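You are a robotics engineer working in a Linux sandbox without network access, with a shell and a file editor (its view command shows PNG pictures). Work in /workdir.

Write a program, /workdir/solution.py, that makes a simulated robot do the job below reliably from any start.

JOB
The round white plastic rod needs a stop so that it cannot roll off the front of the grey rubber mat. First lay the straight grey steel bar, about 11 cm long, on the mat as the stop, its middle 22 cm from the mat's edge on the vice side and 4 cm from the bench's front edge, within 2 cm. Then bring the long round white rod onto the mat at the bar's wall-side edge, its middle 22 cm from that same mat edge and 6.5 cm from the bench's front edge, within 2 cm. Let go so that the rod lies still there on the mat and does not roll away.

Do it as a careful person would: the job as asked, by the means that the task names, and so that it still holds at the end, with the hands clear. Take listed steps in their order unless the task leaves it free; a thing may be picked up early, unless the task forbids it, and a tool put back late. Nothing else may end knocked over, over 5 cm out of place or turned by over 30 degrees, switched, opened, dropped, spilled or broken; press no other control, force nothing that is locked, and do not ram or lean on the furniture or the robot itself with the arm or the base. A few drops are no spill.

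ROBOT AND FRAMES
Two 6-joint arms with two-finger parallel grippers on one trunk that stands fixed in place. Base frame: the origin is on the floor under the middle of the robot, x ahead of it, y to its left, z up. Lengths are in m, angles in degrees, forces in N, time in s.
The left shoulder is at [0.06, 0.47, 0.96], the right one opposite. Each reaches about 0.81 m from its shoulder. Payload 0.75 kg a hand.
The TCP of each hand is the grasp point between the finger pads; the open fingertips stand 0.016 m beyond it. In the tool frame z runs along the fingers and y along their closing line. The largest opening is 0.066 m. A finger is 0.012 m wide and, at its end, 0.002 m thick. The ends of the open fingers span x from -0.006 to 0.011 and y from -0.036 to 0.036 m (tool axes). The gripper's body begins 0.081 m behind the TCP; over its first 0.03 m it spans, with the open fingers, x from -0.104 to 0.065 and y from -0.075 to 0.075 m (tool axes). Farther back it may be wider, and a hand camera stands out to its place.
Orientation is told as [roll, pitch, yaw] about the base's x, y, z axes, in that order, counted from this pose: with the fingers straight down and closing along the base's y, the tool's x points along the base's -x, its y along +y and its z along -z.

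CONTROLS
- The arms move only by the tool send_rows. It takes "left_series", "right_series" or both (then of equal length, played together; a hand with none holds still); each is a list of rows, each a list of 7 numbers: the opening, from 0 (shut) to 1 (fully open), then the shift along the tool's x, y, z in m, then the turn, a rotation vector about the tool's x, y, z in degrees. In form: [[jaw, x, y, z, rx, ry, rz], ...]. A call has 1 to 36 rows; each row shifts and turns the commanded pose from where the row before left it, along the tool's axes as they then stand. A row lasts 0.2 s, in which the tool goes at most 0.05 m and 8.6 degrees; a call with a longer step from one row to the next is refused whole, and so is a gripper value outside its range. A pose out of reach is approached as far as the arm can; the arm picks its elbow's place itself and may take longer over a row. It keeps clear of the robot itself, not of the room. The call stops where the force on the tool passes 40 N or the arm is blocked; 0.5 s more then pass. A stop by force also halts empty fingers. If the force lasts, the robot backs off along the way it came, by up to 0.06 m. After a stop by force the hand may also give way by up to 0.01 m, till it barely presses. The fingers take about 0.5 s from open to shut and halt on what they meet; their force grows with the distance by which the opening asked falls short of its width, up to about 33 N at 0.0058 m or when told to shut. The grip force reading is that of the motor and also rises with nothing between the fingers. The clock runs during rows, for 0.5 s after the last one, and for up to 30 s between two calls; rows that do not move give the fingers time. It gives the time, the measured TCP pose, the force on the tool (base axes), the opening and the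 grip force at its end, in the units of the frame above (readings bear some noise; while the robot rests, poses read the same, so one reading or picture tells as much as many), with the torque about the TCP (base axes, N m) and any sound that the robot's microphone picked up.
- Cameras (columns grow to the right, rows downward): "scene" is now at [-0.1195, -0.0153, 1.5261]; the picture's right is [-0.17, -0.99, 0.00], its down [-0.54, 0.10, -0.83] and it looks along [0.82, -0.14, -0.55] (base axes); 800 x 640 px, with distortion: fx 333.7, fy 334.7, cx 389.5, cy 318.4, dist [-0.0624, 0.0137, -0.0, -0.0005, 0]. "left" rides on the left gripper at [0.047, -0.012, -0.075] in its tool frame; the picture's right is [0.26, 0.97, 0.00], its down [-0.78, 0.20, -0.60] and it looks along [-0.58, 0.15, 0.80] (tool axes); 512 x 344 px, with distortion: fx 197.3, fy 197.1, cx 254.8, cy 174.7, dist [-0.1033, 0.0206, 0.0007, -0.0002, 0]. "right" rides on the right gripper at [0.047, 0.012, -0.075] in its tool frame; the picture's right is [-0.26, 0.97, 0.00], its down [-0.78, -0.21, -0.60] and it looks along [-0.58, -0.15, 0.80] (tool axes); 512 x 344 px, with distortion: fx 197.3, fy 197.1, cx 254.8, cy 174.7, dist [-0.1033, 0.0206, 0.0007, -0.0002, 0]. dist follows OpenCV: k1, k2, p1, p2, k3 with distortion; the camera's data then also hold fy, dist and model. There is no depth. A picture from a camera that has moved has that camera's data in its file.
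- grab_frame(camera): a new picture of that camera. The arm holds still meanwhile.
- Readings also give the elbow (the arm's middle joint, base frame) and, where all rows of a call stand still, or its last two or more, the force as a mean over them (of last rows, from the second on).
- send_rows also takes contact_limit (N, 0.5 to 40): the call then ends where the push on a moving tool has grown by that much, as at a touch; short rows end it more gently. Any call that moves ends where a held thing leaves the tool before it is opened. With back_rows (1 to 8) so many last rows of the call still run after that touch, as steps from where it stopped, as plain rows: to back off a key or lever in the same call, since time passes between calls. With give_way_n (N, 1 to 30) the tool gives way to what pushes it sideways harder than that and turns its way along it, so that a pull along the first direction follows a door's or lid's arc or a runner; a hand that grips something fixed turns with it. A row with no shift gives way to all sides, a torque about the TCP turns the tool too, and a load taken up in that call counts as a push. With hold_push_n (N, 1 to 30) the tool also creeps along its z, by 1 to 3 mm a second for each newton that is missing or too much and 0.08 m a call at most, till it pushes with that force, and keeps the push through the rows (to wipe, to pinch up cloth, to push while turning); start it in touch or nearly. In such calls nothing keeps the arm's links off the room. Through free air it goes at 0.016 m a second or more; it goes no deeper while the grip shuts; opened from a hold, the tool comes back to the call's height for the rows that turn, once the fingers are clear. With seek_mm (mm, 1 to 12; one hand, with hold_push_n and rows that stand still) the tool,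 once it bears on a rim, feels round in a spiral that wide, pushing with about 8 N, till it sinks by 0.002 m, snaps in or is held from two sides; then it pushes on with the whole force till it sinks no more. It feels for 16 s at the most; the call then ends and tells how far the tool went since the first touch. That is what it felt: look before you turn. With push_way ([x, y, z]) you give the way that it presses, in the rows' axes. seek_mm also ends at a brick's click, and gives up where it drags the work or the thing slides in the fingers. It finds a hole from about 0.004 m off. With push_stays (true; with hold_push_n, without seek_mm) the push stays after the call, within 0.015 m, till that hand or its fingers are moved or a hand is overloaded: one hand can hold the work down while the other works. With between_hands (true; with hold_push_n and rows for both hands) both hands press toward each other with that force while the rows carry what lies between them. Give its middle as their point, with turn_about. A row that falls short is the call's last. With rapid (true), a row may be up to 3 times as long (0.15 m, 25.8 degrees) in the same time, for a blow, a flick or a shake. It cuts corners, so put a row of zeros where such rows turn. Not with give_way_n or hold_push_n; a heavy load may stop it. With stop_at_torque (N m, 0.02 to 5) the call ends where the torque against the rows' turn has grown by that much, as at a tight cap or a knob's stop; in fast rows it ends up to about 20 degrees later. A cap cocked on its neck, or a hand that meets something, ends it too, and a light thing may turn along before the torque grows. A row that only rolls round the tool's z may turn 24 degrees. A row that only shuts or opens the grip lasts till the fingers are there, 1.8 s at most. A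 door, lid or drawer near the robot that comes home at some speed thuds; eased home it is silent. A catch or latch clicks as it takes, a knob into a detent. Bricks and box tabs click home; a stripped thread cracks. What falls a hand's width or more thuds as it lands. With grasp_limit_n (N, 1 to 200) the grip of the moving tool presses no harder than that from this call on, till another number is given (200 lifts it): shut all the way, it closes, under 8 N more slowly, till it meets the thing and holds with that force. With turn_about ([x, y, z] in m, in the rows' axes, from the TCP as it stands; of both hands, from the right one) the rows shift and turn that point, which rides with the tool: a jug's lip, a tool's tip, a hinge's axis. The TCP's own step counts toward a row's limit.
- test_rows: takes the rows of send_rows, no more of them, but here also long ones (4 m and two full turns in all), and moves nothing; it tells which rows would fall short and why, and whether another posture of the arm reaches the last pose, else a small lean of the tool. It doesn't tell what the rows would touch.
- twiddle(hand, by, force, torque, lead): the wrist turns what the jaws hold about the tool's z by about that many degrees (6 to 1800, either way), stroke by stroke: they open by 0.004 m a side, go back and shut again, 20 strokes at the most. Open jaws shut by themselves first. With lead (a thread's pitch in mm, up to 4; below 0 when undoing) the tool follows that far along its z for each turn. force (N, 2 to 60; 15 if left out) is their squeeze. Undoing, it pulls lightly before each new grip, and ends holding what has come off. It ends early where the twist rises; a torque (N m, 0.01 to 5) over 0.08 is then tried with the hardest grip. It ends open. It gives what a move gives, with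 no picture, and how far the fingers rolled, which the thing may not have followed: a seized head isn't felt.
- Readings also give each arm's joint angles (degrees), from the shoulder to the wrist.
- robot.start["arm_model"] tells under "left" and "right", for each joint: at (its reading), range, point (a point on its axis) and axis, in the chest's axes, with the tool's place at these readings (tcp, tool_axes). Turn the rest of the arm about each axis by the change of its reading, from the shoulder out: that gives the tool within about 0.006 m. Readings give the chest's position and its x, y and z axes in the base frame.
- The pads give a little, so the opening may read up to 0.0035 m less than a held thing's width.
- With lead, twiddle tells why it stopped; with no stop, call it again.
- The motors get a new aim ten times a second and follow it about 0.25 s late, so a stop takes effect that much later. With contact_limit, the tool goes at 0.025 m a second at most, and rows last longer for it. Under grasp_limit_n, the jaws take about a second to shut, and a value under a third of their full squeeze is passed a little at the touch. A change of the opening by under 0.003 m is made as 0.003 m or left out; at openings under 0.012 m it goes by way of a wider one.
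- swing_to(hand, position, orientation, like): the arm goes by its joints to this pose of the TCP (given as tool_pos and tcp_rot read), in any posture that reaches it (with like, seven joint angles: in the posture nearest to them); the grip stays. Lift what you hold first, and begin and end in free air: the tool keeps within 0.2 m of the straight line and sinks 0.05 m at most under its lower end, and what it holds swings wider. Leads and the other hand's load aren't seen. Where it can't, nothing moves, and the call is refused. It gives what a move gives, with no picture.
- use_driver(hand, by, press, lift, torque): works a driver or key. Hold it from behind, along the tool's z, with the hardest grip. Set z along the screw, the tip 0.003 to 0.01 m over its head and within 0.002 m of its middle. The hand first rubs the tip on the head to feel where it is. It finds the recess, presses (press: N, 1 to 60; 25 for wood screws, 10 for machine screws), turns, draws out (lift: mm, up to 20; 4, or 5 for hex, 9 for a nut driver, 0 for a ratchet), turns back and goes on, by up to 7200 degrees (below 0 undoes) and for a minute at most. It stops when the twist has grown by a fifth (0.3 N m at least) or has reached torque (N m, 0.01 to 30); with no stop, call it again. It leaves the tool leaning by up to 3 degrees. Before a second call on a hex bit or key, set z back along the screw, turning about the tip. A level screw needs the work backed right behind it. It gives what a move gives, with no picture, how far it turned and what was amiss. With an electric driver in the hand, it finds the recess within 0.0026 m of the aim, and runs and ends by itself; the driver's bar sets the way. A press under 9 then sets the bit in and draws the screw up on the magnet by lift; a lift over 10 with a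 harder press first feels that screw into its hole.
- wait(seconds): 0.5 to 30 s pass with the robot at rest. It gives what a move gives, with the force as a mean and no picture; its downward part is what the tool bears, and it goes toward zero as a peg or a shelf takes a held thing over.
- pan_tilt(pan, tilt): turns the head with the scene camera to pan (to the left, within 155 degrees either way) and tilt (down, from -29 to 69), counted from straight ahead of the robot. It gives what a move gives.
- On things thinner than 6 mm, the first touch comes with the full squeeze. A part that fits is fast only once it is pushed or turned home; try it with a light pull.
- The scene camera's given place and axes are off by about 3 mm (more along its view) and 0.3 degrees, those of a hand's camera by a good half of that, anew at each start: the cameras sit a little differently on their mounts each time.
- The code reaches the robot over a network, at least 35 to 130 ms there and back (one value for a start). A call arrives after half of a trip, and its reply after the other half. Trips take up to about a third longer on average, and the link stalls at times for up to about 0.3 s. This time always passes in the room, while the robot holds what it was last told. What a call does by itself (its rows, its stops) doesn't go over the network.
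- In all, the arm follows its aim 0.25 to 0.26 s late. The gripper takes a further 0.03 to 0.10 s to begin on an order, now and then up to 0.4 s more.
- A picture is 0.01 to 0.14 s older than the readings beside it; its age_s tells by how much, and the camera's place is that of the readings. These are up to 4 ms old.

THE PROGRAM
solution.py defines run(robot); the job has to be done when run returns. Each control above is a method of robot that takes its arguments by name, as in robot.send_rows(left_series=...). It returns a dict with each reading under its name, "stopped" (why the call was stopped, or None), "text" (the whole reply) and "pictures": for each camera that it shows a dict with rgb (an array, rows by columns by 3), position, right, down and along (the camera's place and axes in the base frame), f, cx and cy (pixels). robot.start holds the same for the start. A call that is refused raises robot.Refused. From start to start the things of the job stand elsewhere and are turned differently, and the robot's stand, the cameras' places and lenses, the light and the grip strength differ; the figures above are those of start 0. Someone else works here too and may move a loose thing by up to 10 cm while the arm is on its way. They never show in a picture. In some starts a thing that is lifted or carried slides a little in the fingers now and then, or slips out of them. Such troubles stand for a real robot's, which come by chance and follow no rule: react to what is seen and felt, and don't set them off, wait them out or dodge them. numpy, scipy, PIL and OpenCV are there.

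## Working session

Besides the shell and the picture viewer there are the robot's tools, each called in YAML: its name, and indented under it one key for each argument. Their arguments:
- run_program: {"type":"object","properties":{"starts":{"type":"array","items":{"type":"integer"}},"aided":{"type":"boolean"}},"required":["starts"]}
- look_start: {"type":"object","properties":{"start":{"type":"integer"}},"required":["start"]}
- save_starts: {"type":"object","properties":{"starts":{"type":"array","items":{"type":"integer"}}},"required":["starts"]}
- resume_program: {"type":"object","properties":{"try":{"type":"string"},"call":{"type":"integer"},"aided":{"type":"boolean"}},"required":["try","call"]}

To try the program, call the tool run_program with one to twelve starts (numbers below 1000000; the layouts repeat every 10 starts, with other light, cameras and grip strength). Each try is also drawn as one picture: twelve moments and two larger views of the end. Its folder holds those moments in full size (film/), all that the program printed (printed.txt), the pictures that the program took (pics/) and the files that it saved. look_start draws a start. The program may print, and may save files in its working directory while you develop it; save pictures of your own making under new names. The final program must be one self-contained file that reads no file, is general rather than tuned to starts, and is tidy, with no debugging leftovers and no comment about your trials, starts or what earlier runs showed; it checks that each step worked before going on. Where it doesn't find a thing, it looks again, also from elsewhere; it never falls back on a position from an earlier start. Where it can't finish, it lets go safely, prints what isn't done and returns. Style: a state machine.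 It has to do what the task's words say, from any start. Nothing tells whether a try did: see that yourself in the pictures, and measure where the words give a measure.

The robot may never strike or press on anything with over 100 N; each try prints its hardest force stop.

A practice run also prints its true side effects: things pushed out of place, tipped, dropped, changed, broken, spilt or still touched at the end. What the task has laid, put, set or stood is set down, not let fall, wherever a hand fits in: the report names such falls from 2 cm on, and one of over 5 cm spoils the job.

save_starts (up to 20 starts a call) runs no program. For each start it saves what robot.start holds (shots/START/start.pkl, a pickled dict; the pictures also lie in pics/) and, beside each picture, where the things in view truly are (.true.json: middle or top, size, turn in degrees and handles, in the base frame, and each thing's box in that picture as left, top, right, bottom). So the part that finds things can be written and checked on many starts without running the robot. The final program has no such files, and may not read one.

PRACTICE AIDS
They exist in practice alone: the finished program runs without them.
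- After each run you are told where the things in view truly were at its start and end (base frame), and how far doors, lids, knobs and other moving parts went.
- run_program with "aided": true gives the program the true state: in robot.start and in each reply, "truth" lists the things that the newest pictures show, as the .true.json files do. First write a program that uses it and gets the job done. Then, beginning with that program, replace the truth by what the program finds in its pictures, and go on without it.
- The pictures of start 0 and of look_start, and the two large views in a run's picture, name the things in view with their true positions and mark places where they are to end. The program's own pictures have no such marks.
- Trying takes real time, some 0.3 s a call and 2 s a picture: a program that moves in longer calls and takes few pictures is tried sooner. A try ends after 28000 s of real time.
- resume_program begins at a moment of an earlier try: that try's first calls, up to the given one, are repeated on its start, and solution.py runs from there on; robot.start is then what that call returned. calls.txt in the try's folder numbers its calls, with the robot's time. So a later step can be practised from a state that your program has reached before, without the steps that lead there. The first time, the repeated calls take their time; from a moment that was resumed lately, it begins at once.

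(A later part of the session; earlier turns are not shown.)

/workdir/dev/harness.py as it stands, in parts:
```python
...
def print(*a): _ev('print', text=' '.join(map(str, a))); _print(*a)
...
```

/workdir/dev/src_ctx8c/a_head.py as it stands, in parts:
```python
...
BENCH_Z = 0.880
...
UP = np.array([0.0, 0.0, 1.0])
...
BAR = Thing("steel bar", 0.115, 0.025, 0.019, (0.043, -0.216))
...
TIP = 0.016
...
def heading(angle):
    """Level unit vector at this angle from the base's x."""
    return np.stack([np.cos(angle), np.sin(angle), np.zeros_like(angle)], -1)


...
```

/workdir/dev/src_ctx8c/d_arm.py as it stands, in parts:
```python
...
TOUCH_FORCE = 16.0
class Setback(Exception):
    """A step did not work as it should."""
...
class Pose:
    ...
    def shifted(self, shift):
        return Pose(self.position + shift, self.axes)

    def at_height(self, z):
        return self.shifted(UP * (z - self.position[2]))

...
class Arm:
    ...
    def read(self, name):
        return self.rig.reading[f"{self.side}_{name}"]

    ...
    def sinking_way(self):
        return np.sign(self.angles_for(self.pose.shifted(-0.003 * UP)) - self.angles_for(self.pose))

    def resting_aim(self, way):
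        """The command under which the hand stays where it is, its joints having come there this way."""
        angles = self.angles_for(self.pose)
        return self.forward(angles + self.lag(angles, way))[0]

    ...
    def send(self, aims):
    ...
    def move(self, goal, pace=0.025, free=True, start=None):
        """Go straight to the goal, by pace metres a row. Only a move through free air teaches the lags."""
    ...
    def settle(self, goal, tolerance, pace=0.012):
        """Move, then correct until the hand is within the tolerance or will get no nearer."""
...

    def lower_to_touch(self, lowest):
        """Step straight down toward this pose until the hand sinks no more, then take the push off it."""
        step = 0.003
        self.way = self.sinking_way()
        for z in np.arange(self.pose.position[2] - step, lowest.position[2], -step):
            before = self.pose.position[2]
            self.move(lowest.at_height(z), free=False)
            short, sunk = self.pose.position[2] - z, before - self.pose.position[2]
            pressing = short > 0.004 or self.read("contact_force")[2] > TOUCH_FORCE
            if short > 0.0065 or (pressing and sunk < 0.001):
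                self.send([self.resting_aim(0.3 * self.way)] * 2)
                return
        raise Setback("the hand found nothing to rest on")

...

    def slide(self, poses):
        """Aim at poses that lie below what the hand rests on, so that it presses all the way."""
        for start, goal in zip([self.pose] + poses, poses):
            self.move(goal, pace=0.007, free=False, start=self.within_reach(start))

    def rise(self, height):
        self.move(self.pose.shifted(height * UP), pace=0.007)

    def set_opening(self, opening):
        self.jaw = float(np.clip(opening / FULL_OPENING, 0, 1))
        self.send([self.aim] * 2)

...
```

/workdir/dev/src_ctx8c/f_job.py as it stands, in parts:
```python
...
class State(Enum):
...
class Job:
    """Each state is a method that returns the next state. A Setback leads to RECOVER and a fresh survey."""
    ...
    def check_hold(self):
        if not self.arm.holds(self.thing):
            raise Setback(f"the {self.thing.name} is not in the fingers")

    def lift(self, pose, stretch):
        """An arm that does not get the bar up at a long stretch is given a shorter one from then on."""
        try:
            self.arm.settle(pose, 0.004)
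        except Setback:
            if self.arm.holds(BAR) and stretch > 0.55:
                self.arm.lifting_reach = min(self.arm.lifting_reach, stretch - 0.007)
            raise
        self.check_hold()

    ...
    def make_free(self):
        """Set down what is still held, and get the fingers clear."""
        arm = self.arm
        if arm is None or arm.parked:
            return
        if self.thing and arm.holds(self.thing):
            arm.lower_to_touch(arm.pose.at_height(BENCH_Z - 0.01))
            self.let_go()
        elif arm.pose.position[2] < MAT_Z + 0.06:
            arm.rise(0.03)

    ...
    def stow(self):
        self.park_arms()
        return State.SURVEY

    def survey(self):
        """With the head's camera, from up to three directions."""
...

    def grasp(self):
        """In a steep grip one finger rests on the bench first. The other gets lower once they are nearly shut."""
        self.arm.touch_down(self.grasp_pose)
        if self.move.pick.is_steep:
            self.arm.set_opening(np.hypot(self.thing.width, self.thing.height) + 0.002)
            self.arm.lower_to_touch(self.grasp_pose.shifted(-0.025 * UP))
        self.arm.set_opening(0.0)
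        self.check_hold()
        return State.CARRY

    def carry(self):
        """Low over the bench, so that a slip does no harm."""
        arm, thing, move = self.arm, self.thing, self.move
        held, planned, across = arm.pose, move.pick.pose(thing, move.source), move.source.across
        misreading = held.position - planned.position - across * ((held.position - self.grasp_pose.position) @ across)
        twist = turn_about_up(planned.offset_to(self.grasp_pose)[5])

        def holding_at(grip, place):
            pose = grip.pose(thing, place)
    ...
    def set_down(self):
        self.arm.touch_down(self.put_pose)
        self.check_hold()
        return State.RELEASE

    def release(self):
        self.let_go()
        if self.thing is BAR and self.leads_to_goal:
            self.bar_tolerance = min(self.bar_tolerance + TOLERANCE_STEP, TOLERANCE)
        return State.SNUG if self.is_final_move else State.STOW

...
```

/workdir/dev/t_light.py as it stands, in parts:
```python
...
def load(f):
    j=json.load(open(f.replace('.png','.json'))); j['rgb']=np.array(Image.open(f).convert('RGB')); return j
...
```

```bash
cd /workdir && python dev/rep.py runs/034_start148 m 0 70 | head -120
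```

```text
0 STOW
1     l free [-78.0 126.2 236.9] err [ -0.7   1.0   6.9  -1.0  -0.7  -0.1] w66.0 Fz -12.7 
2     l free [-119.5 451.7 263.0] err [  0.5   1.7   3.2  -1.0  -0.6  -0.1] w66.0 Fz 7.2 
4     r free [-122.8 -492.0 262.4] err [ -2.8  -2.0   2.6   0.7  -0.6  -0.4] w66.0 Fz -9.1 
5 SURVEY
9   survey [ -2.0  -4.0] | bar [ 49.9 135.9] -90.3 s1.19 | rod [ 22.4  95.9] -90.0 s1.78
9 PLAN
9   >> steel bar left off 0.00 lean 26 tilt 6 -10 to [ 0.07  -0.025]
9 APPROACH
10     l free [ 40.8 142.5 227.3] err [  0.4   1.3  -2.7   0.2  -0.1   0.1] w66.0 Fz -8.5 
11     l free [ 46.0 148.5 104.5] err [ -2.9  -1.2  -3.8   0.3   0.7  -0.1] w66.0 Fz 6.5 
12   fit bar 0.65 [ -3.7   0.0   4.4   3.9   1.4   0.2] at [ 47.9 128.2] -86.0 
14     l free [ 49.0 133.1  57.1] err [ -0.1   0.5  -1.2   0.1   0.1  -0.2] w32.0 Fz 5.8 
15   fit bar 0.68 [  1.7  -2.5   0.6   3.5   0.9  -0.1] at [ 50.2 130.1] -85.4 
16     l free [ 49.8 133.9  54.2] err [ -1.6  -0.6  -4.1   0.2   0.6  -0.3] w32.0 Fz 1.9 
17   fit bar 0.66 [  1.5  -0.2  -0.0   4.0   1.5   0.3] at [ 50.3 131.6] -85.4 
17 GRASP
18     l free [ 54.2 134.5  43.1] err [  2.7  -1.5   6.8  -0.6  -0.5   0.2] w32.0 Fz 13.6 
19     l free [ 56.0 134.6  42.3] err [  4.5  -1.4   6.0  -0.7  -1.1   0.3] w32.1 Fz 11.5 
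20     l free [ 55.6 134.6  42.4] err [  4.1  -1.4   6.1  -0.8  -1.0   0.4] w32.3 Fz 16.0 
21     l free [ 54.1 134.6  43.0] err [  2.6  -1.4   6.7  -0.9  -0.7   0.0] w32.1 Fz 16.9 
22     l STEP [ 53.1 134.6  43.1] err [  1.6  -1.4   3.1  -0.8  -0.6  -0.1] w31.8 Fz 17.9 
24   >> GRASP: the steel bar is not in the fingers
24 RECOVER
25     l free [ 52.4 134.6  71.1] err [  0.6   0.1  -1.9   0.3   0.2  -0.2] w0.0 Fz -8.7 
25 STOW
26     l free [ 50.6 136.5 223.5] err [  2.7  -0.6  -6.5   0.5   0.6   0.0] w0.0 Fz -11.9 
27     l free [-122.3 449.1 256.2] err [ -2.3  -0.9  -3.6  -0.2   0.6   0.1] w66.0 Fz 7.5 
28 SURVEY
30   survey [ -2.0  -4.0] | bar [ 47.2 137.9] -90.8 s1.24 | rod [ 21.0  95.7] -89.7 s1.77
30 PLAN
30   >> steel bar left off 0.00 lean 30 tilt 10 -10 to [ 0.034 -0.075]
30 APPROACH
31     l free [ 40.3 140.8 226.0] err [ -1.6  -1.5  -4.0   0.6   0.6  -0.1] w66.0 Fz -8.6 
32     l free [ 43.6 151.7 114.2] err [ -3.0  -0.7  -6.6   0.6   0.9  -0.4] w66.0 Fz 6.5 
33   fit bar 0.63 [ -8.4  -1.9   3.7   2.3   2.8   0.7] at [ 47.1 125.5] -87.0 
35     l free [ 47.1 131.2  56.2] err [ -2.1   0.1  -2.6   0.3   0.2  -0.1] w32.0 Fz 5.8 
36   fit bar 0.64 [  2.8  -1.9   1.2   4.4   0.3   0.4] at [ 48.8 128.4] -85.9 
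37     l free [ 49.8 133.5  56.2] err [ -1.0  -0.6  -2.6   0.2   0.6  -0.3] w32.0 Fz -2.8 
38   fit bar 0.63 [  1.8  -0.2   0.1   5.3   1.1   0.9] at [ 48.8 130.2] -85.7 
38 GRASP
39     l free [ 57.4 134.1  44.3] err [  6.6  -1.8   7.5  -1.3  -1.1   0.6] w32.1 Fz 15.3 
40     l free [ 54.8 134.0  44.9] err [  4.0  -1.9   8.1  -1.0  -1.2   0.5] w32.0 Fz 16.9 
41     l free [ 52.7 133.9  45.7] err [  1.9  -2.0   8.9  -1.0  -0.8   0.3] w31.5 Fz 20.2 
42     l free [ 50.7 134.0  45.4] err [ -0.1  -1.9   8.6  -0.9  -0.5   0.1] w31.5 Fz 24.8 
43     l STEP [ 50.4 134.0  45.4] err [ -0.4  -1.9   3.0  -0.8  -0.7  -0.1] w31.8 Fz 21.7 
45   >> GRASP: the steel bar is not in the fingers
45 RECOVER
46     l free [ 50.2 138.9  72.3] err [  0.1   2.6  -1.8   1.2  -0.3  -0.5] w0.0 Fz -9.0 
46 STOW
47     l free [ 52.5 140.9 219.4] err [  3.4   1.4 -10.6   1.4   0.8  -0.2] w0.0 Fz -11.7 
48     l free [-121.1 447.8 256.6] err [ -1.1  -2.2  -3.2   0.5   0.3   0.3] w66.0 Fz 8.2 
49 SURVEY
51   survey [ -1.9  -4.0] | bar [ 42.1 138.1] -89.4 s1.28 | rod [ 21.4  95.7] -88.7 s1.75
51 PLAN
51   >> steel bar left off 0.00 lean 12 tilt 0 0 to [0.082 0.1  ]
51 APPROACH
52     l free [ 23.2 150.4 219.7] err [  2.0   1.2 -10.3   0.5   0.8   0.2] w66.0 Fz -12.9 
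53     l free [ 40.2 152.8 122.6] err [  0.2   2.5  -8.3   0.5   0.7   0.0] w66.0 Fz 6.9 
54   fit bar 0.69 [ -5.5   3.1   3.7   2.5   0.1  -0.1] at [ 37.1 128.5] -85.7 
56     l free [ 34.8 129.0  52.9] err [ -2.2  -1.1  -4.0   0.3   0.9  -0.1] w32.0 Fz 6.3 
57     l free [ 37.0 130.2  56.2] err [ -0.0   0.1  -0.7   0.4   0.0   0.3] w32.0 Fz 1.1 
58   fit bar 0.72 [  3.3  -2.2   1.0   1.1   0.4  -0.3] at [ 39.1 132.0] -84.7 
59     l free [ 39.4 134.3  56.4] err [  0.4   0.7  -0.5   0.3   0.1  -0.3] w32.0 Fz -0.2 
60   fit bar 0.73 [ -0.0  -0.2   0.0   1.4   0.9  -0.9] at [ 39.3 132.0] -84.6 
60 GRASP
61     l free [ 39.6 135.2  32.0] err [  0.4   1.6  -2.9   0.7   0.5   0.3] w32.0 Fz 6.9 
62     l free [ 38.3 134.8  33.2] err [ -0.9   1.2  -1.7  -0.0   0.1   0.3] w32.0 Fz -1.3 
63     l STEP [ 39.8 134.0  29.6] err [  0.6   0.4  -0.6  -0.0   0.0   0.2] w32.0 Fz 5.6 
64     l STEP [ 41.3 134.6  27.2] err [  2.1   1.0   0.0  -0.4  -0.4   0.4] w31.8 Fz 6.2 
65     l STEP [ 38.8 133.7  24.5] err [ -0.4   0.1   0.3   0.0  -0.1   0.1] w32.1 Fz 4.8 
66     l STEP [ 38.9 133.3  21.3] err [ -0.3  -0.3   0.1   0.1   0.0   0.0] w31.8 Fz 7.7 
67     l STEP [ 39.2 133.2  20.5] err [  0.0  -0.4   2.3   0.0  -0.2   0.1] w32.0 Fz 13.4 
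68     l STEP [ 39.3 133.2  20.5] err [  0.1  -0.4   5.3   0.0  -0.2  -0.0] w32.3 Fz 16.5 
70 CARRY
calls 282 time 472.9
```

```bash
cd /workdir && cat dev/harness.py dev/rep.py; cat dev/t_touch.py | head -60; ls runs/034_start148
```

```text
# ======== development harness (not in the final program)
import pickle as _pickle, traceback as _tb
_LOG = []
_EV = []
class _Spy:
    def __init__(s, robot):
        s._r = robot; s.start = robot.start if 'scene' in robot.start.get('pictures', {}) else dict(robot.start, pictures={'scene': {'position': [-.12, 0, 1.526]}}); s.Refused = robot.Refused; _LOG.append(('start', {}, robot.start))
    def __getattr__(s, n):
        def f(**k):
            o = getattr(s._r, n)(**k); _LOG.append((n, k, o)); return o
        return f
def _ev(kind, **k): _EV.append(dict(kind=kind, i=len(_LOG) - 1, **k))
def _pl(p): return None if p is None else (np.array(p.middle), float(p.angle), float(p.score))
_vinit = View.__init__
def _vi(s, picture): _vinit(s, picture); s.index = len(_LOG) - 1
View.__init__ = _vi
_fit = Outline.fit
_frames = Outline.frames
def _fr(s, g): s.guess = g[0]; return _frames(s, g)
Outline.frames = _fr
def _f(s, *a, **k):
    p = _fit(s, *a, **k)
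    _ev('fit', view=s.view.index, thing=s.thing.name, guess=s.guess, place=_pl(p), expected=_pl(s.expected),
        px=[s.view.project(np.linspace(e[0][0], e[1][0], 12)) for e in s.edges(s.guess[None])], clear=np.packbits(s.view.clear > 0))
    return p
Outline.fit = _f
_move = Arm.move
def _m(s, goal, *a, **k):
    q0 = s.angles_for(s.pose); l0 = s.angles_for(s.aim) - q0; p0 = s.pose.position
    try: _move(s, goal, *a, **k)
    finally:
        q1 = s.angles_for(s.pose); g = s.within_reach(goal)
        _ev('move', side=s.side, q0=q0, l0=l0, q1=q1, l1=s.angles_for(s.aim) - q1, qt=s.angles_for(g), p0=p0, p1=s.pose.position,
            err=g.offset_to(s.pose), J=s.forward(q1)[1], free=k.get('free', True), learned=s.learned.copy(), jaw=s.jaw, w=s.opening, F=s.read('contact_force'))
Arm.move = _m
def _wrap(name):
    fn = getattr(Job, name)
    def g(s):
        _ev('state', name=name)
        r = fn(s)
        if name == 'survey' and s.bench is not None:
            _ev('survey', corner=s.bench.corner, angle=s.bench.angle,  places={t.name: _pl(p) for t, p in s.places.items()})
        if name == 'plan' and r in (State.APPROACH, State.FETCH):
            m = s.move; _ev('plan', text='%s %s off %.2f lean %.0f tilt %.0f %.0f to %s' % (s.thing.name, m.pick.side, m.pick.offset, *np.degrees([m.pick.lean, m.pick.tilt, m.put.tilt]), s.bench.coordinates(m.target.middle)[:2].round(3)))
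        return r
    setattr(Job, name, g)
for _s in State:
    if _s is not State.DONE: _wrap(_s.name.lower())
_print = print
def print(*a): _ev('print', text=' '.join(map(str, a))); _print(*a)
def run(robot):
    try: Job(_Spy(robot)).run()
    finally:
        _pickle.dump(_LOG, open('log.pkl', 'wb')); _pickle.dump(_EV, open('ev.pkl', 'wb'))
"""rep.py RUN [m] : events of a run; m adds the moves; writes pics/m.png with the fits"""
import sys,pickle; sys.path.insert(0,'/workdir/dev')
import numpy as np, cv2
from vis import things; from mont import mont; from kin import COR
np.set_printoptions(precision=1,suppress=True,linewidth=220,formatter={'float':lambda x:'%5.1f'%x})
f=sys.argv[1]; L=pickle.load(open(f+'/log.pkl','rb')); E=pickle.load(open(f+'/ev.pkl','rb')); cor=np.array(COR[int(f.split('start')[1])%10])
NM={'steel bar':'tarnished steel bar','white rod':'long white rod'}
def tr(i,n):
    if 'truth' not in L[i][2]: return ''
    t=things(L[i][2]).get(NM[n])
    return ' TRUE %s z%.1f %.1f'%((np.array(t['centre'][:2])-cor)*1e3,t['centre'][2]*1e3,t['yaw']) if t else ''
ims={}
for i,(n,k,o) in enumerate(L):
    if n=='grab_frame' and k['camera']!='scene': ims[i]=o['pictures'][k['camera']]['rgb'].copy()
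for e in E:
    k=e['kind']; i=e['i']; lo=[int(a) for a in sys.argv[2:] if a.isdigit()]
    if lo and (i<lo[0] or len(lo)>1 and i>lo[1]): continue
    if k=='state': 
        if 'm' in sys.argv: print(i,e['name'].upper())
    elif k in('print','plan'): print(i,'  >>',e['text'])
    elif k=='survey': print(i,'  survey',(e['corner'][:2]-cor)*1e3,*['| %s %s'%(n[-3:],'None' if p is None else '%s %.1f s%.2f'%((p[0][:2]-e['corner'][:2])*1e3,(np.degrees(p[1]))%180-180,p[2]))+tr(i,n) for n,p in e['places'].items()])
    elif k=='fit' and e['view'] in ims:
        p=e['place']; print(i,'  fit',e['thing'][-3:],'%.2f'%p[2],e['guess']*[1e3,1e3,57.3,1e3,57.3,57.3],'at',(p[0][:2]-cor)*1e3,'%.1f'%(np.degrees(p[1])%180-180),tr(e['view'],e['thing']))
        im=ims[e['view']]; c=np.unpackbits(e['clear'])[:im.shape[0]*im.shape[1]].reshape(im.shape[:2]); im[c==0,2]=110
        for uv in e['px']: cv2.polylines(im,[np.round(uv*16).astype(np.int32)],False,(255,0,0),1,cv2.LINE_AA,4)
    elif k=='move' and 'm' in sys.argv: print(i,'   ',e['side'][0],'free' if e['free'] else 'STEP',(e['p1']-[*cor,.88])*1e3,'err',e['err']*[1e3,1e3,1e3,57.3,57.3,57.3],'w%.1f'%(e['w']*1e3),'Fz',e['F'][2], 'q' in sys.argv and 'dq %s lag %s'%(np.degrees(e['q1']-e['q0']),np.degrees(e['l1'])*10) or '')
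for i,im in ims.items(): cv2.putText(im,str(i),(5,335),0,1,(255,255,0),2)
lo=[int(a) for a in sys.argv[2:] if a.isdigit()]+[0]
ims=[im for i,im in ims.items() if i>=lo[0]][:15]
if ims: mont(ims,'/workdir/pics/m.png',5,.7)
print('calls',len(L),'time',[o['time'] for n,k,o in L if 'time' in o][-1])
import sys,pickle,glob,numpy as np
seqs=[]
for f in sorted(sum([glob.glob('runs/%s_start*'%a) for a in sys.argv[1:]],[])):
    try: E=pickle.load(open(f+'/ev.pkl','rb'))
    except Exception: continue
    cur=None;prev=None;st=''
    for e in E:
        if e['kind']=='state': st=e['name']
        if e['kind']!='move': continue
        if not e['free']:
            if cur is None: cur=[prev]; seqs.append((f,st,cur))
            cur.append(e)
        else: cur=None
        prev=e
for f,st,s in seqs:
    if st=='fetch': continue
    print(f[-7:],st[:5],s[0]['side'][0],'F0 %5.1f'%s[0]['F'][2],' '.join('(%.1f %.1f %.0f)'%((b['err'][2])*1e3,(a['p1'][2]-b['p1'][2])*1e3,b['F'][2]) for a,b in list(zip(s,s[1:]))[-5:]), 'maxfree', max([b['F'][2] for a,b in zip(s,s[1:]) if a['p1'][2]-b['p1'][2]>0.002]+[-99]))
print('----')
n=0;peak=[];peak2=[]
for f,st,s in seqs:
    if st=='fetch': continue
    zs=[e['p1'][2] for e in s]; F=[e['F'][2] for e in s]
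    peak.append(max(F)); hit=None
    for k in range(1,len(s)):
        if F[k]>16 and zs[k-1]-zs[k]<0.001: hit=k;break
    peak2.append(max(F[:hit+1]) if hit else max(F))
    if hit and hit<len(s)-1:
        n+=1
        if zs[hit]-min(zs[hit:])>0.0005: print('EARLY',f,st,F[hit],(zs[hit]-min(zs[hit:]))*1e3)
print(len(seqs),n,np.percentile(peak,[50,90,99,100]),np.percentile(peak2,[50,90,99,100]))
calls.txt
ev.pkl
film
film.png
log.pkl
pics
printed.txt
solution.py
```

```bash
cd /workdir && cat src/b_fit.py
```

```text
# ---------------------------------------------------------------- pictures

class View:
    """One picture with its camera, and the parts of it that are hidden."""

    def __init__(self, picture):
        self.rgb = picture["rgb"].astype(np.float32)
        self.position = np.array(picture["position"], np.float32)
        self.axes = np.array([picture["right"], picture["down"], picture["along"]], np.float32)
        self.lens = [float(picture["f"]), float(picture.get("fy", picture["f"])),
                     float(picture["cx"]), float(picture["cy"])]
        self.dist = [float(k) for k in picture.get("dist", np.zeros(5))]
        self.clear = np.zeros(self.rgb.shape[:2], np.float32)
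        self.clear[3:-3, 3:-3] = 1

    def restore_highlights(self):
        """Wood that is too bright for the camera loses its red first, then its green. Each follows from the next.

        Most of the head's picture is grey, which tells the colour cast. What lacks even its blue is whiter still.
        """
        cast = np.median(self.rgb / (self.rgb.mean(-1, keepdims=True) + 1), (0, 1))
        red, green, blue = np.moveaxis(self.rgb, -1, 0)
        clipped = np.clip((self.rgb - 240) / 10, 0, 1)
        blue += 40 * clipped[..., 2]
        green += clipped[..., 1] * np.maximum(1.16 * blue * cast[1] / cast[2] - green, 0)
        red += clipped[..., 0] * np.maximum(1.10 * green * cast[0] / cast[1] - red, 0)
        return self

    def project(self, points):
        """Pixels of base-frame points; points beside or behind the camera fall far outside."""
        seen = (np.asarray(points, np.float32) - self.position).reshape(-1, 3) @ self.axes.T
        depth = np.maximum(seen[:, 2], 0.45 * np.hypot(seen[:, 0], seen[:, 1]) + 1e-6)
        x, y = seen[:, 0] / depth, seen[:, 1] / depth
        k1, k2, p1, p2, k3 = self.dist
        fx, fy, cx, cy = self.lens
        r2 = x * x + y * y
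        gain = 1 + r2 * (k1 + r2 * (k2 + r2 * k3))
        pixels = np.stack([fx * (x * gain + 2 * p1 * x * y + p2 * (r2 + 2 * x * x)) + cx,
                           fy * (y * gain + 2 * p2 * x * y + p1 * (r2 + 2 * y * y)) + cy], -1)
        return pixels.reshape(np.shape(points)[:-1] + (2,))

    def sample(self, image, points):
        """Values of an image at a two-dimensional array of base-frame points."""
        return cv2.remap(image, self.project(points), None, cv2.INTER_LINEAR)

    def hide(self, corners, margin):
        """Mark what lies behind a convex solid as hidden, with a margin in pixels."""
        hull = cv2.convexHull(np.round(self.project(between_corners(corners))).astype(np.int32))
        cv2.fillConvexPoly(self.clear, hull, 0)
        if margin:
            cv2.polylines(self.clear, [hull], True, 0, 2 * margin)


# How far a fit may stray in rise, pitch and roll.
LYING = (0.0005, 0.005, 0.005)
HELD = (0.002, 0.03, 0.01)
FROM_HAND = (0.004, 0.06, 0.06)


class Outline:
    """Fits the outline of the bar or the rod to the edges in a view.

    A guess is (along, across, turn, rise, pitch, roll), counted from an expected place. The last three
    take up the error of the camera's given pose and the tilt of a thing that is held.
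    """
    SAMPLES = 14
    BATCH = 4000

    def __init__(self, view, thing, expected, slack):
        self.view, self.thing, self.expected, self.slack = view, thing, expected, np.array(slack)
        around = expected.middle + np.mgrid[-0.08:0.08:15j, -0.08:0.08:15j, 0:1].reshape(3, 1, -1).T
        shown = view.sample(view.clear, around)[:, 0] > 0.5
        level = np.median(view.sample(view.rgb, around)[shown]) if shown.any() else 128
        headroom = view.rgb.max() + 15 - level  # Against a bright surface, edges cannot be stronger than this.
        level = max(min(level, 3 * headroom), 40)
        red, green, blue = np.moveaxis(view.rgb / np.float32(level), -1, 0)
        self.channels = [blue] if thing is ROD else [(red + green + blue) / 3, 1.5 * (red - blue)]
        self.maps = {}

    def gradients(self, blur):
        """The rod is whiter than all around it, so its edges have a sign. The bar mirrors, so its have none."""
        if blur not in self.maps:
            smooth = [cv2.GaussianBlur(channel, (0, 0), blur) for channel in self.channels]
            gain = 2.5 * np.hypot(blur, 0.9) / 8
            slopes = [(cv2.Sobel(s, -1, 1, 0, scale=gain), cv2.Sobel(s, -1, 0, 1, scale=gain)) for s in smooth]
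            if self.thing is ROD:
                layers = [*slopes[0], np.zeros_like(smooth[0])]
            else:
                layers = [sum(s[i] * s[j] for s in slopes) for i, j in ((0, 0), (0, 1), (1, 1))]
            self.maps[blur] = np.dstack(layers + [self.view.clear])
        return self.maps[blur]

    def frames(self, guesses):
        place = self.expected
        middle = place.middle + guesses[:, [0, 1, 3]] @ np.array([place.axis, place.across, UP])
        angles = np.column_stack([place.angle + guesses[:, 2], guesses[:, 4], guesses[:, 5]])
        return middle, np.moveaxis(Rotation.from_euler("ZYX", angles).as_matrix(), -1, 0)

    def edges(self, guesses):
        """Each edge as (start, end, weight), running clockwise around the thing as the camera sees it."""
        middle, (along, across, up) = self.frames(guesses)
        sight = self.view.position - middle
        half_length = along * self.thing.length / 2
        if self.thing is ROD:
            across = np.cross(sight, along)
            across /= np.linalg.norm(across, axis=1, keepdims=True)
            top = middle
        else:
            top = middle + up * self.thing.height / 2
        half_width = across * self.thing.width / 2
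        ring = [top + a * half_length + b * half_width for a, b in ((-1, 1), (1, 1), (1, -1), (-1, -1))]
        edges = []
        for i, outward in enumerate((across, along, -across, -along)):
            start, end = ring[i], ring[(i + 1) % 4]
            weight = np.full(len(guesses), 0.4 if i % 2 else 1.0)
            if self.thing is BAR:
                ray = self.view.position - (start + end) / 2
                facing = np.clip(4 * np.sum(ray * outward, 1) / np.linalg.norm(ray, axis=1) - 0.3, 0, 1)
                drop = up * self.thing.height
                edges.append((start - drop, end - drop, weight * facing / 2))
                weight = weight * (1 - facing / 2)
            edges.append((start, end, weight))
        return [edge for edge in edges if edge[2].any()]

    def evidence(self, guesses, blur):
        """Up to 1 where a clear edge lies all along the outline, below 0 where there is none; and the share in view."""
        share = np.linspace(0.06, 0.94, self.SAMPLES, dtype=np.float32)[:, None]
        total = shown = 0
        for start, end, weight in self.edges(guesses):
            steps = share if np.linalg.norm(end[0] - start[0]) > 0.05 else share[3:-2:4]
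            start, end = start.astype(np.float32)[:, None], end.astype(np.float32)[:, None]
            pixels = self.view.project(start + (end - start) * steps)
            tangent = np.gradient(pixels, axis=1)
            tangent /= np.hypot(tangent[..., 0], tangent[..., 1])[..., None] + 1e-6
            nx, ny = -tangent[..., 1], tangent[..., 0]
            a, b, c, clear = np.moveaxis(cv2.remap(self.gradients(blur), pixels, None, cv2.INTER_LINEAR), -1, 0)
            if self.thing is ROD:
                contrast = np.maximum(a * nx + b * ny, 0)
            else:
                contrast = np.sqrt(np.maximum(a * nx * nx + 2 * b * nx * ny + c * ny * ny, 0))
            total = total + weight * np.mean(clear * (contrast - 0.08) / (contrast + 0.08), 1)
            shown = shown + weight * np.mean(clear, 1)
        return total / 2.8, shown / 2.8

    def merit(self, guesses, blur, limits):
        """The evidence, less a price for straying that rises steeply beyond the limits."""
        parts = [self.evidence(guesses[i:i + self.BATCH], blur)[0] for i in range(0, len(guesses), self.BATCH)]
        straying = 2 * (guesses[:, :3] / limits) ** 4 + (guesses[:, 3:] / self.slack) ** 2
        return np.concatenate(parts) - 0.01 * straying.sum(1)

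    def fit(self, along, across, turn):
        """The best place within these ranges of the expected one."""
        pixel = np.linalg.norm(self.view.position - self.expected.middle) / self.view.lens[0]
        coarse = float(np.clip(0.002 / pixel, 0.8, 2.5))
        step = np.array([0.004, 0.002, 0.004 / self.thing.length])
        ranges = [np.arange(-np.ceil(r / s), np.ceil(r / s) + 1) * s for r, s in zip((along, across, turn), step)]
        grid = np.stack(np.meshgrid(*ranges, [0], [0], [0], indexing="ij"), -1).reshape(-1, 6)
        limits = grid[-1, :3] + step
        merit = self.merit(grid, coarse, limits)
        random = np.random.default_rng(0)
        results = []
        for _ in range(3):
            seed = grid[np.argmax(merit)]
            merit[np.all(np.abs(grid[:, :3] - seed[:3]) <= 2.5 * step, 1)] = -np.inf
            guess, spread = seed, np.diag(np.r_[step, 0.6 * self.slack] ** 2)
            for blur in [coarse] * 3 + [0.8] * 9:
                guesses = guess + random.standard_normal((300, 6)) @ np.linalg.cholesky(spread).T
                best = guesses[np.argsort(-self.merit(guesses, blur, limits))[:30]]
                spread = 0.25 * spread + 0.75 * (best - guess).T @ (best - guess) / len(best)
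                guess = best.mean(0)
            results.append((self.merit(guess[None], 0.8, limits)[0], guess))
        score, guess = max(results, key=lambda result: result[0])
        score /= max(self.evidence(guess[None], 0.8)[1][0], 0.4)
        return Place(self.frames(guess[None])[0][0], self.expected.angle + guess[2], float(score))


class ShadedOutline(Outline):
    """For the bar in the head's camera, where its near face is darker than its top and the surface before it.

    Its far edge can be so faint that, by edges alone, a place one width nearer would fit as well.
    """

    def merit(self, guesses, blur, limits):
        middle, (along, across, up) = self.frames(guesses)
        near = across * np.sign(np.sum(across * (self.view.position - middle), 1, keepdims=True)) * BAR.width
        lengthwise = np.linspace(-0.35, 0.35, 7)[:, None] * BAR.length * along[:, None]
        top, face, before = (
            self.view.sample(self.channels[0], (middle + out * near + rise * BAR.height * up)[:, None] + lengthwise)
            for out, rise in ((0.0, 0.5), (0.5, 0.0), (0.8, -0.5)))
        too_light = np.mean(face - np.minimum(top, before), 1)
        return super().merit(guesses, blur, limits) - np.clip(2 * too_light, 0, 0.4)
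```

```bash
cd /workdir && cat > dev/t_grasp.py <<'EOF'
import sys,pickle,glob,numpy as np
rows=[]
for f in sorted(sum([glob.glob('runs/%s_start*'%a) for a in sys.argv[1:]],[])):
    try: E=pickle.load(open(f+'/ev.pkl','rb'))
    except Exception: continue
    st='';cur=None;plan='';fit=None
    for e in E:
        if e['kind']=='plan': plan=e['text']
        if e['kind']=='fit' and st=='approach': fit=e
        if e['kind']=='state':
            st=e['name']
            if st=='grasp': cur=dict(f=f,plan=plan,moves=[],fail='',fit=fit); rows.append(cur)
        if st=='grasp' and e['kind']=='move': cur['moves'].append(e)
        if st=='grasp' and e['kind']=='print': cur['fail']=e['text']
for r in rows:
    m=r['moves']
    if not m: continue
    planned=m[0]['p1'][2]-m[0]['err'][2]-0.018
    free=[e for e in m if e['free']]
    r['h']=(m[-1]['p1'][2]-planned)*1e3
    r['line']='%s %-52s w%.0f h %5.1f dz %4.1f free u err %s | steps %s %s'%(r['f'][5:],r['plan'][:52],m[0]['w']*1e3,r['h'],r['fit']['guess'][3]*1e3,np.round([e['err'][0]*1e3 for e in free],1),np.round([e['err'][0]*1e3 for e in m if not e['free']],0),r['fail'][7:])
for k in ('steel','white'):
    R=[r for r in rows if r['plan'].startswith(k) and 'h' in r]
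    ok=[r['h'] for r in R if not r['fail']]
    print(k,len(R),'ok h',np.percentile(ok,[0,5,50,95,100]).round(1))
    for r in sorted(R,key=lambda r:-r['h'])[:12]: print(r['line'])
    print('fails:')
    for r in R:
        if r['fail']: print(r['line'])
    first=[r['moves'][0]['err'][0]*1e3 for r in R]; print('first err',np.percentile(first,[0,5,50,95,100]).round(1))
EOF
python dev/t_grasp.py 02[5-9] 03*
```

```text
steel 132 ok h [-2.5 -1.9  0.8  9.5 14.5]
034_start148 steel bar left off 0.00 lean 30 tilt 10 -10 to [ 0.0 w32 h  26.6 dz  5.3 free u err [ 6.6  4.   1.9 -0.1] | steps [-0.] the steel bar is not in the fingers
030_start108 steel bar left off 0.00 lean 26 tilt 6 -10 to [ 0.07 w32 h  24.8 dz  4.6 free u err [1.9 1.8 0.8 0.7] | steps [-1.  2.] the steel bar is not in the fingers
034_start148 steel bar left off 0.00 lean 26 tilt 6 -10 to [ 0.07 w32 h  24.8 dz  4.0 free u err [2.7 4.5 4.1 2.6] | steps [2.] the steel bar is not in the fingers
034_start140 steel bar right off 0.00 lean 30 tilt 6 0 to [ 0.043 w41 h  14.5 dz  2.2 free u err [0.4 1. ] | steps [1. 1. 1.] 
030_start100 steel bar right off 0.00 lean 28 tilt 6 0 to [ 0.043 w41 h  14.2 dz  3.2 free u err [-0.3] | steps [-0. -0.] 
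029_start90 steel bar right off 0.00 lean 28 tilt 6 0 to [ 0.043 w41 h  14.1 dz  4.0 free u err [-1.] | steps [-1.  0. -0. -0.] 
027_start80 steel bar right off 0.00 lean 28 tilt 6 0 to [ 0.043 w41 h  14.0 dz  4.8 free u err [-0.3] | steps [1. 1.] 
031_start110 steel bar right off 0.00 lean 28 tilt 6 0 to [ 0.043 w41 h  13.5 dz  1.9 free u err [-0.4] | steps [-0. -0. -0.] 
026_start80 steel bar right off 0.00 lean 26 tilt 6 0 to [ 0.043 w41 h  13.2 dz  4.2 free u err [-0.3] | steps [-0. -0.  1.] 
027_start88 steel bar left off 0.00 lean 34 tilt 0 -10 to [ 0.03 w41 h   9.5 dz  2.9 free u err [1.1 0.2] | steps [-0.  0.  0.  1.] 
034_start148 steel bar left off 0.00 lean 32 tilt -3 -10 to [ 0.0 w41 h   9.3 dz  1.5 free u err [-0.5] | steps [-1. -0. -0.  1.] 
031_start129 steel bar left off 0.00 lean 36 tilt -10 -10 to [0.0 w41 h   9.1 dz  1.7 free u err [0.3] | steps [1. 1. 2. 3. 3. 3.] 
fails:
030_start108 steel bar left off 0.00 lean 26 tilt 6 -10 to [ 0.07 w32 h  24.8 dz  4.6 free u err [1.9 1.8 0.8 0.7] | steps [-1.  2.] the steel bar is not in the fingers
034_start148 steel bar left off 0.00 lean 26 tilt 6 -10 to [ 0.07 w32 h  24.8 dz  4.0 free u err [2.7 4.5 4.1 2.6] | steps [2.] the steel bar is not in the fingers
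034_start148 steel bar left off 0.00 lean 30 tilt 10 -10 to [ 0.0 w32 h  26.6 dz  5.3 free u err [ 6.6  4.   1.9 -0.1] | steps [-0.] the steel bar is not in the fingers
first err [-3.1 -1.5  0.1  1.6  6.6]
white 73 ok h [-2.  -1.7  0.7 12.6 13. ]
029_start90 white rod right off 0.02 lean 26 tilt 6 3 to [ 0.065 w24 h  13.0 dz  2.8 free u err [-0.] | steps [-0.  0. -0.  1.] 
034_start140 white rod right off 0.04 lean 24 tilt 3 3 to [ 0.065 w24 h  13.0 dz  4.0 free u err [-0.5] | steps [-0.  1.  1.  1.] 
027_start80 white rod right off 0.04 lean 24 tilt 3 3 to [ 0.065 w24 h  12.6 dz  2.7 free u err [-0.3] | steps [1. 1. 1. 1.] 
030_start100 white rod right off 0.02 lean 26 tilt 6 3 to [ 0.065 w24 h  12.6 dz  1.6 free u err [-0.6  0.9  0.4] | steps [-1. -1. -0.  0.] 
031_start110 white rod right off 0.04 lean 24 tilt 3 3 to [ 0.065 w24 h  12.6 dz  4.5 free u err [-0.7] | steps [-0. -1. -0. -0.] 
026_start80 white rod right off 0.04 lean 24 tilt 3 3 to [ 0.065 w24 h  12.4 dz  1.7 free u err [0.2] | steps [-0.  0.] 
030_start108 white rod left off 0.02 lean 24 tilt 0 -3 to [ 0.034 w24 h   6.1 dz -0.1 free u err [-0.6] | steps [-1. -1.  0. -0.  0.  1.] 
032_start138 white rod left off 0.02 lean 24 tilt 0 -3 to [ 0.034 w24 h   5.9 dz  1.5 free u err [-1.2] | steps [-1. -0.  0. -0.  0.  1.] 
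027_start88 white rod left off 0.00 lean 24 tilt 0 -3 to [ 0.034 w24 h   5.8 dz -3.5 free u err [-0.] | steps [ 0. -0. -0. -0. -0.  0.] 
029_start98 white rod left off 0.00 lean 24 tilt 0 -3 to [ 0.034 w24 h   5.8 dz -3.4 free u err [0.4] | steps [ 0.  0. -0. -0.  0.] 
031_start118 white rod left off 0.00 lean 24 tilt 0 -3 to [ 0.034 w24 h   5.8 dz -3.3 free u err [0.1] | steps [1. 1. 1. 1. 1. 2.] 
034_start148 white rod left off 0.00 lean 22 tilt 0 -3 to [ 0.034 w24 h   5.5 dz -4.6 free u err [-1.1] | steps [0. 1. 1. 1. 1. 1. 1.] 
fails:
029_start97 white rod left off 0.00 lean 0 tilt 0 0 to [ 0.065 - w24 h   0.0 dz -0.8 free u err [-0.6] | steps [ 0. -0. -1.  0.  0.  1.  1.  1.] the left arm was stopped: stopped in row 3 (left hand): the force on the tool passed its limit at 41 N (the readings are from after the stop); the commanded pose is now the measured one
029_start97 white rod left off 0.00 lean 0 tilt 0 0 to [ 0.065 - w24 h  -0.2 dz -1.6 free u err [-1.4] | steps [-0. -1. -1. -1. -0. -0.  1.  0.] the left arm was stopped: stopped in row 3 (left hand): the force on the tool passed its limit at 42 N (the readings are from after the stop); the commanded pose is now the measured one
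first err [-2.3 -1.5 -0.3  1.2  2.5]
```

```bash
cd /workdir && cp -r src dev/src_ctx9a && python - <<'EOF'
import re
p='src/d_arm.py'; s=open(p).read()
old=s[s.index('    def lower_to_touch(self, lowest):'):s.index('    def slide(self, poses):')]
new='''    def sink(self, lowest):
        """Step straight down toward this pose. If the hand sinks no more before, take the push off it and say so."""
        step = 0.003
        self.way = self.sinking_way()
        for z in np.arange(self.pose.position[2] - step, lowest.position[2], -step):
            before = self.pose.position[2]
            self.move(lowest.at_height(z), free=False)
            short, sunk = self.pose.position[2] - z, before - self.pose.position[2]
            pressing = short > 0.004 or self.read("contact_force")[2] > TOUCH_FORCE
            if short > 0.0065 or (pressing and sunk < 0.001):
                self.send([self.resting_aim(0.3 * self.way)] * 2)
                return True
        return False

    def lower_to_touch(self, pose):
        """Come down on a pose whose true height may differ from its reading by a good centimetre."""
        if not self.sink(pose.shifted(-0.025 * UP)):
            raise Setback("the hand found nothing to rest on")

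    def touch_down(self, pose, above=0.018):
        self.settle(pose.shifted(above * UP), 0.002)
        self.lower_to_touch(pose)

'''
s=s.replace(old,new); open(p,'w').write(s)
p='src/f_job.py'; s=open(p).read()
s=s.replace("arm.lower_to_touch(arm.pose.at_height(BENCH_Z - 0.01))","arm.lower_to_touch(arm.pose.at_height(BENCH_Z + TIP))")
old=s[s.index('    def grasp(self):'):s.index('    def carry(self):')]
new='''    def grasp(self):
        """In a steep grip one finger rests on the bench first. The other gets lower once they are nearly shut."""
        arm, pose = self.arm, self.grasp_pose
        arm.touch_down(pose, above=self.thing.height + 0.013)
        if self.thing is BAR and arm.pose.position[2] > pose.position[2] + BAR.height:
            self.step_off_bar()
        if self.move.pick.is_steep:
            arm.set_opening(np.hypot(self.thing.width, self.thing.height) + 0.002)
            arm.lower_to_touch(pose)
        arm.set_opening(0.0)
        self.check_hold()
        return State.CARRY

'''
s=s.replace(old,new)
s=s.replace('''    def lift(self, pose, stretch):''','''    def step_off_bar(self):
        """A finger stands on the bar. Both pass its top more widely open, and narrow again above the rod's height."""
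        arm, pose = self.arm, self.grasp_pose
        top, opening = arm.pose.position[2], arm.opening
        arm.rise(0.012)
        arm.set_opening(opening + 0.010)
        arm.settle(pose.at_height(top + 0.006), 0.002)
        if arm.sink(pose.at_height(top - 0.007)):
            raise Setback("a finger comes down on the steel bar")
        arm.set_opening(opening)
        arm.lower_to_touch(pose)

    def lift(self, pose, stretch):''')
open(p,'w').write(s)
EOF
cat > dev/x_bias.py <<'EOF'

_grasp0 = Job.grasp
_n = [0]
def _gb(s):
    if s.thing is BAR and not _n[0]:
        _n[0] = 1
        s.grasp_pose = s.grasp_pose.shifted(BIAS * heading(s.bench.angle))
    return _grasp0(s)
Job.grasp = _gb
_so = Job.step_off_bar
def _sob(s):
    print('step off'); _so(s)
Job.step_off_bar = _sob
_carry0 = Job.carry
def _c(s):
    _carry0(s); s.set_down(); s.release(); s.stow(); s.survey()
    return State.DONE
Job.carry = _c
BIAS = 0.0045
EOF
python dev/build.py dev/x_bias.py; grep -n "lower_to_touch\|touch_down" src/*.py
```

```text
1593 lines
src/d_arm.py:232:    def lower_to_touch(self, pose):
src/d_arm.py:237:    def touch_down(self, pose, above=0.018):
src/d_arm.py:239:        self.lower_to_touch(pose)
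src/f_job.py:164:        arm.lower_to_touch(pose)
src/f_job.py:187:            arm.lower_to_touch(arm.pose.at_height(BENCH_Z + TIP))
src/f_job.py:300:        arm.touch_down(hook.pose(BAR, seen))
src/f_job.py:333:        arm.touch_down(pose, above=self.thing.height + 0.013)
src/f_job.py:338:            arm.lower_to_touch(pose)
src/f_job.py:402:        self.arm.touch_down(self.put_pose)
src/f_job.py:433:            arm.touch_down(self.spanning(bar, centre))
```

run_program:
  starts: [108,148]
  aided: true

```text
start 108: the program ran to its end; ended at 87 s after 53 calls; force stops 0; side effects: none; picture: runs/035_start108/film.png
truly, at the start (base frame, m): tarnished steel bar middle [0.45, 0.152, 0.889], turned -90.0 degrees; rubber bench mat top [0.475, -0.26, 0.888], turned -90.0 degrees; long white rod middle [0.42, 0.109, 0.884], turned -90.0 degrees; air hose coupler middle [0.53, -0.197, 0.908], turned -12.0 degrees; coupler locking sleeve middle [0.534, -0.176, 0.908], slid to -0.0 (shut 0.0, open 0.005); throttle lever middle [0.551, -0.099, 0.942], turned to -0.0 degrees (shut 0.0, open 10.0); aluminium workpiece middle [0.38, 0.335, 1.023], turned -90.0 degrees; air die grinder middle [0.552, -0.093, 0.912], turned -12.0 degrees; vice handle middle [0.274, 0.338, 0.933], turned to -39.4 degrees (shut 0.0, open 360.0); vice jaw middle [0.368, 0.338, 0.955], slid to -0.0004 (shut -0.036, open 0.07); rubber bench mat middle [0.631, -0.344, 0.884], turned -91.0 degrees; lamp power switch middle [0.379, -0.1, 0.767], turned to 14.0 degrees (shut -14.0, open 14.0); vice tommy bar middle [0.271, 0.38, 0.882], slid to -0.0 (shut 0.0, open 0.132); grinder spindle middle [0.581, 0.036, 0.909], turned to 0.0 degrees (shut 0.0, open 360.0);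 fine buffing disc middle [0.585, 0.057, 0.909], turned -12.0 degrees; wash bottle cap middle [0.776, -0.175, 1.067], turned -90.0 degrees
truly, at the end (base frame, m): tarnished steel bar middle [0.474, -0.011, 0.897], turned -90.0 degrees; rubber bench mat top [0.475, -0.26, 0.888], turned -90.0 degrees; long white rod middle [0.42, 0.109, 0.884], turned -90.0 degrees; aluminium workpiece middle [0.38, 0.335, 1.023], turned -90.0 degrees; vice jaw middle [0.368, 0.338, 0.955], slid to -0.0004 (shut -0.036, open 0.07); vice handle middle [0.274, 0.338, 0.933], turned to -39.4 degrees (shut 0.0, open 360.0); vice tommy bar middle [0.271, 0.38, 0.882], slid to -0.0 (shut 0.0, open 0.132); air hose coupler middle [0.53, -0.197, 0.908], turned -12.0 degrees; rubber bench mat middle [0.631, -0.345, 0.884], turned -91.0 degrees
truly, parts that move: coupler locking sleeve slides from 0 (shut) to 5 (open) mm: -0 at the start, -0 to -0 on the way, -0 at the end; throttle lever turns from 0 (shut) to 10 (open) degrees: -0 at the start, -0 to -0 on the way, -0 at the end; vice handle turns from 0 (shut) to 360 (open) degrees: -39.4 at the start, -39.4 to -39.4 on the way, -39.4 at the end; vice jaw slides from -36 (shut) to 70 (open) mm: -0.4 at the start, -0.4 to -0.4 on the way, -0.4 at the end; lamp power switch turns from -14 (shut) to 14 (open) degrees: 14 at the start, 14 to 14 on the way, 14 at the end; vice tommy bar slides from 0 (shut) to 132 (open) mm: -0 at the start, -0 to -0 on the way, -0 at the end; grinder spindle turns from 0 (shut) to 360 (open) degrees: 0 at the start, 0 to 0 on the way, 0 at the end; throttle safety catch turns from 0 (shut) to 65 (open) degrees: -0 at the start, -0 to -0 on the way, -0 at the end

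start 148: the program ran to its end; ended at 88 s after 53 calls; force stops 0; side effects: none; picture: runs/035_start148/film.png
truly, at the start (base frame, m): tarnished steel bar middle [0.45, 0.152, 0.889], turned -90.0 degrees; rubber bench mat top [0.475, -0.26, 0.888], turned -90.0 degrees; long white rod middle [0.42, 0.109, 0.884], turned -90.0 degrees; aluminium workpiece middle [0.38, 0.335, 1.023], turned -90.0 degrees; vice jaw middle [0.368, 0.338, 0.955], slid to -0.0004 (shut -0.036, open 0.07); vice handle middle [0.274, 0.338, 0.933], turned to -39.4 degrees (shut 0.0, open 360.0); throttle safety catch middle [0.543, -0.137, 0.948], turned to -0.0 degrees (shut 0.0, open 65.0); air hose coupler middle [0.53, -0.197, 0.908], turned -12.0 degrees; vice tommy bar middle [0.271, 0.38, 0.882], slid to -0.0 (shut 0.0, open 0.132); coupler locking sleeve middle [0.534, -0.176, 0.908], slid to -0.0 (shut 0.0, open 0.005); throttle lever middle [0.551, -0.099, 0.942], turned to -0.0 degrees (shut 0.0, open 10.0); fine buffing disc middle [0.585, 0.057, 0.909], turned -12.0 degrees; grinder spindle middle [0.581, 0.036, 0.909], turned to 0.0 degrees (shut 0.0, open 360.0); air die grinder middle [0.552, -0.093, 0.912], turned -12.0 degrees; lamp power switch middle [0.379, -0.1, 0.767], turned to 14.0 degrees (shut -14.0, open 14.0); rag can lid middle [0.7, 0.24, 1.064], turned -90.0 degrees
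truly, at the end (base frame, m): tarnished steel bar middle [0.439, -0.064, 0.897], turned -89.0 degrees; rubber bench mat top [0.475, -0.26, 0.888], turned -90.0 degrees; long white rod middle [0.42, 0.109, 0.884], turned -90.0 degrees; aluminium workpiece middle [0.38, 0.335, 1.023], turned -90.0 degrees; vice jaw middle [0.368, 0.338, 0.955], slid to -0.0004 (shut -0.036, open 0.07); vice handle middle [0.274, 0.338, 0.933], turned to -39.4 degrees (shut 0.0, open 360.0); vice tommy bar middle [0.271, 0.38, 0.882], slid to -0.0 (shut 0.0, open 0.132); air hose coupler middle [0.53, -0.197, 0.908], turned -12.0 degrees; rubber bench mat middle [0.631, -0.345, 0.884], turned -91.0 degrees
truly, parts that move: vice jaw slides from -36 (shut) to 70 (open) mm: -0.4 at the start, -0.4 to -0.4 on the way, -0.4 at the end; vice handle turns from 0 (shut) to 360 (open) degrees: -39.4 at the start, -39.4 to -39.4 on the way, -39.4 at the end; throttle safety catch turns from 0 (shut) to 65 (open) degrees: -0 at the start, -0 to -0 on the way, -0 at the end; vice tommy bar slides from 0 (shut) to 132 (open) mm: -0 at the start, -0 to -0 on the way, -0 at the end; coupler locking sleeve slides from 0 (shut) to 5 (open) mm: -0 at the start, -0 to -0 on the way, -0 at the end; throttle lever turns from 0 (shut) to 10 (open) degrees: -0 at the start, -0 to -0 on the way, -0 at the end; grinder spindle turns from 0 (shut) to 360 (open) degrees: 0 at the start, 0 to 0 on the way, 0 at the end; lamp power switch turns from -14 (shut) to 14 (open) degrees: 14 at the start, 14 to 14 on the way, 14 at the end
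```

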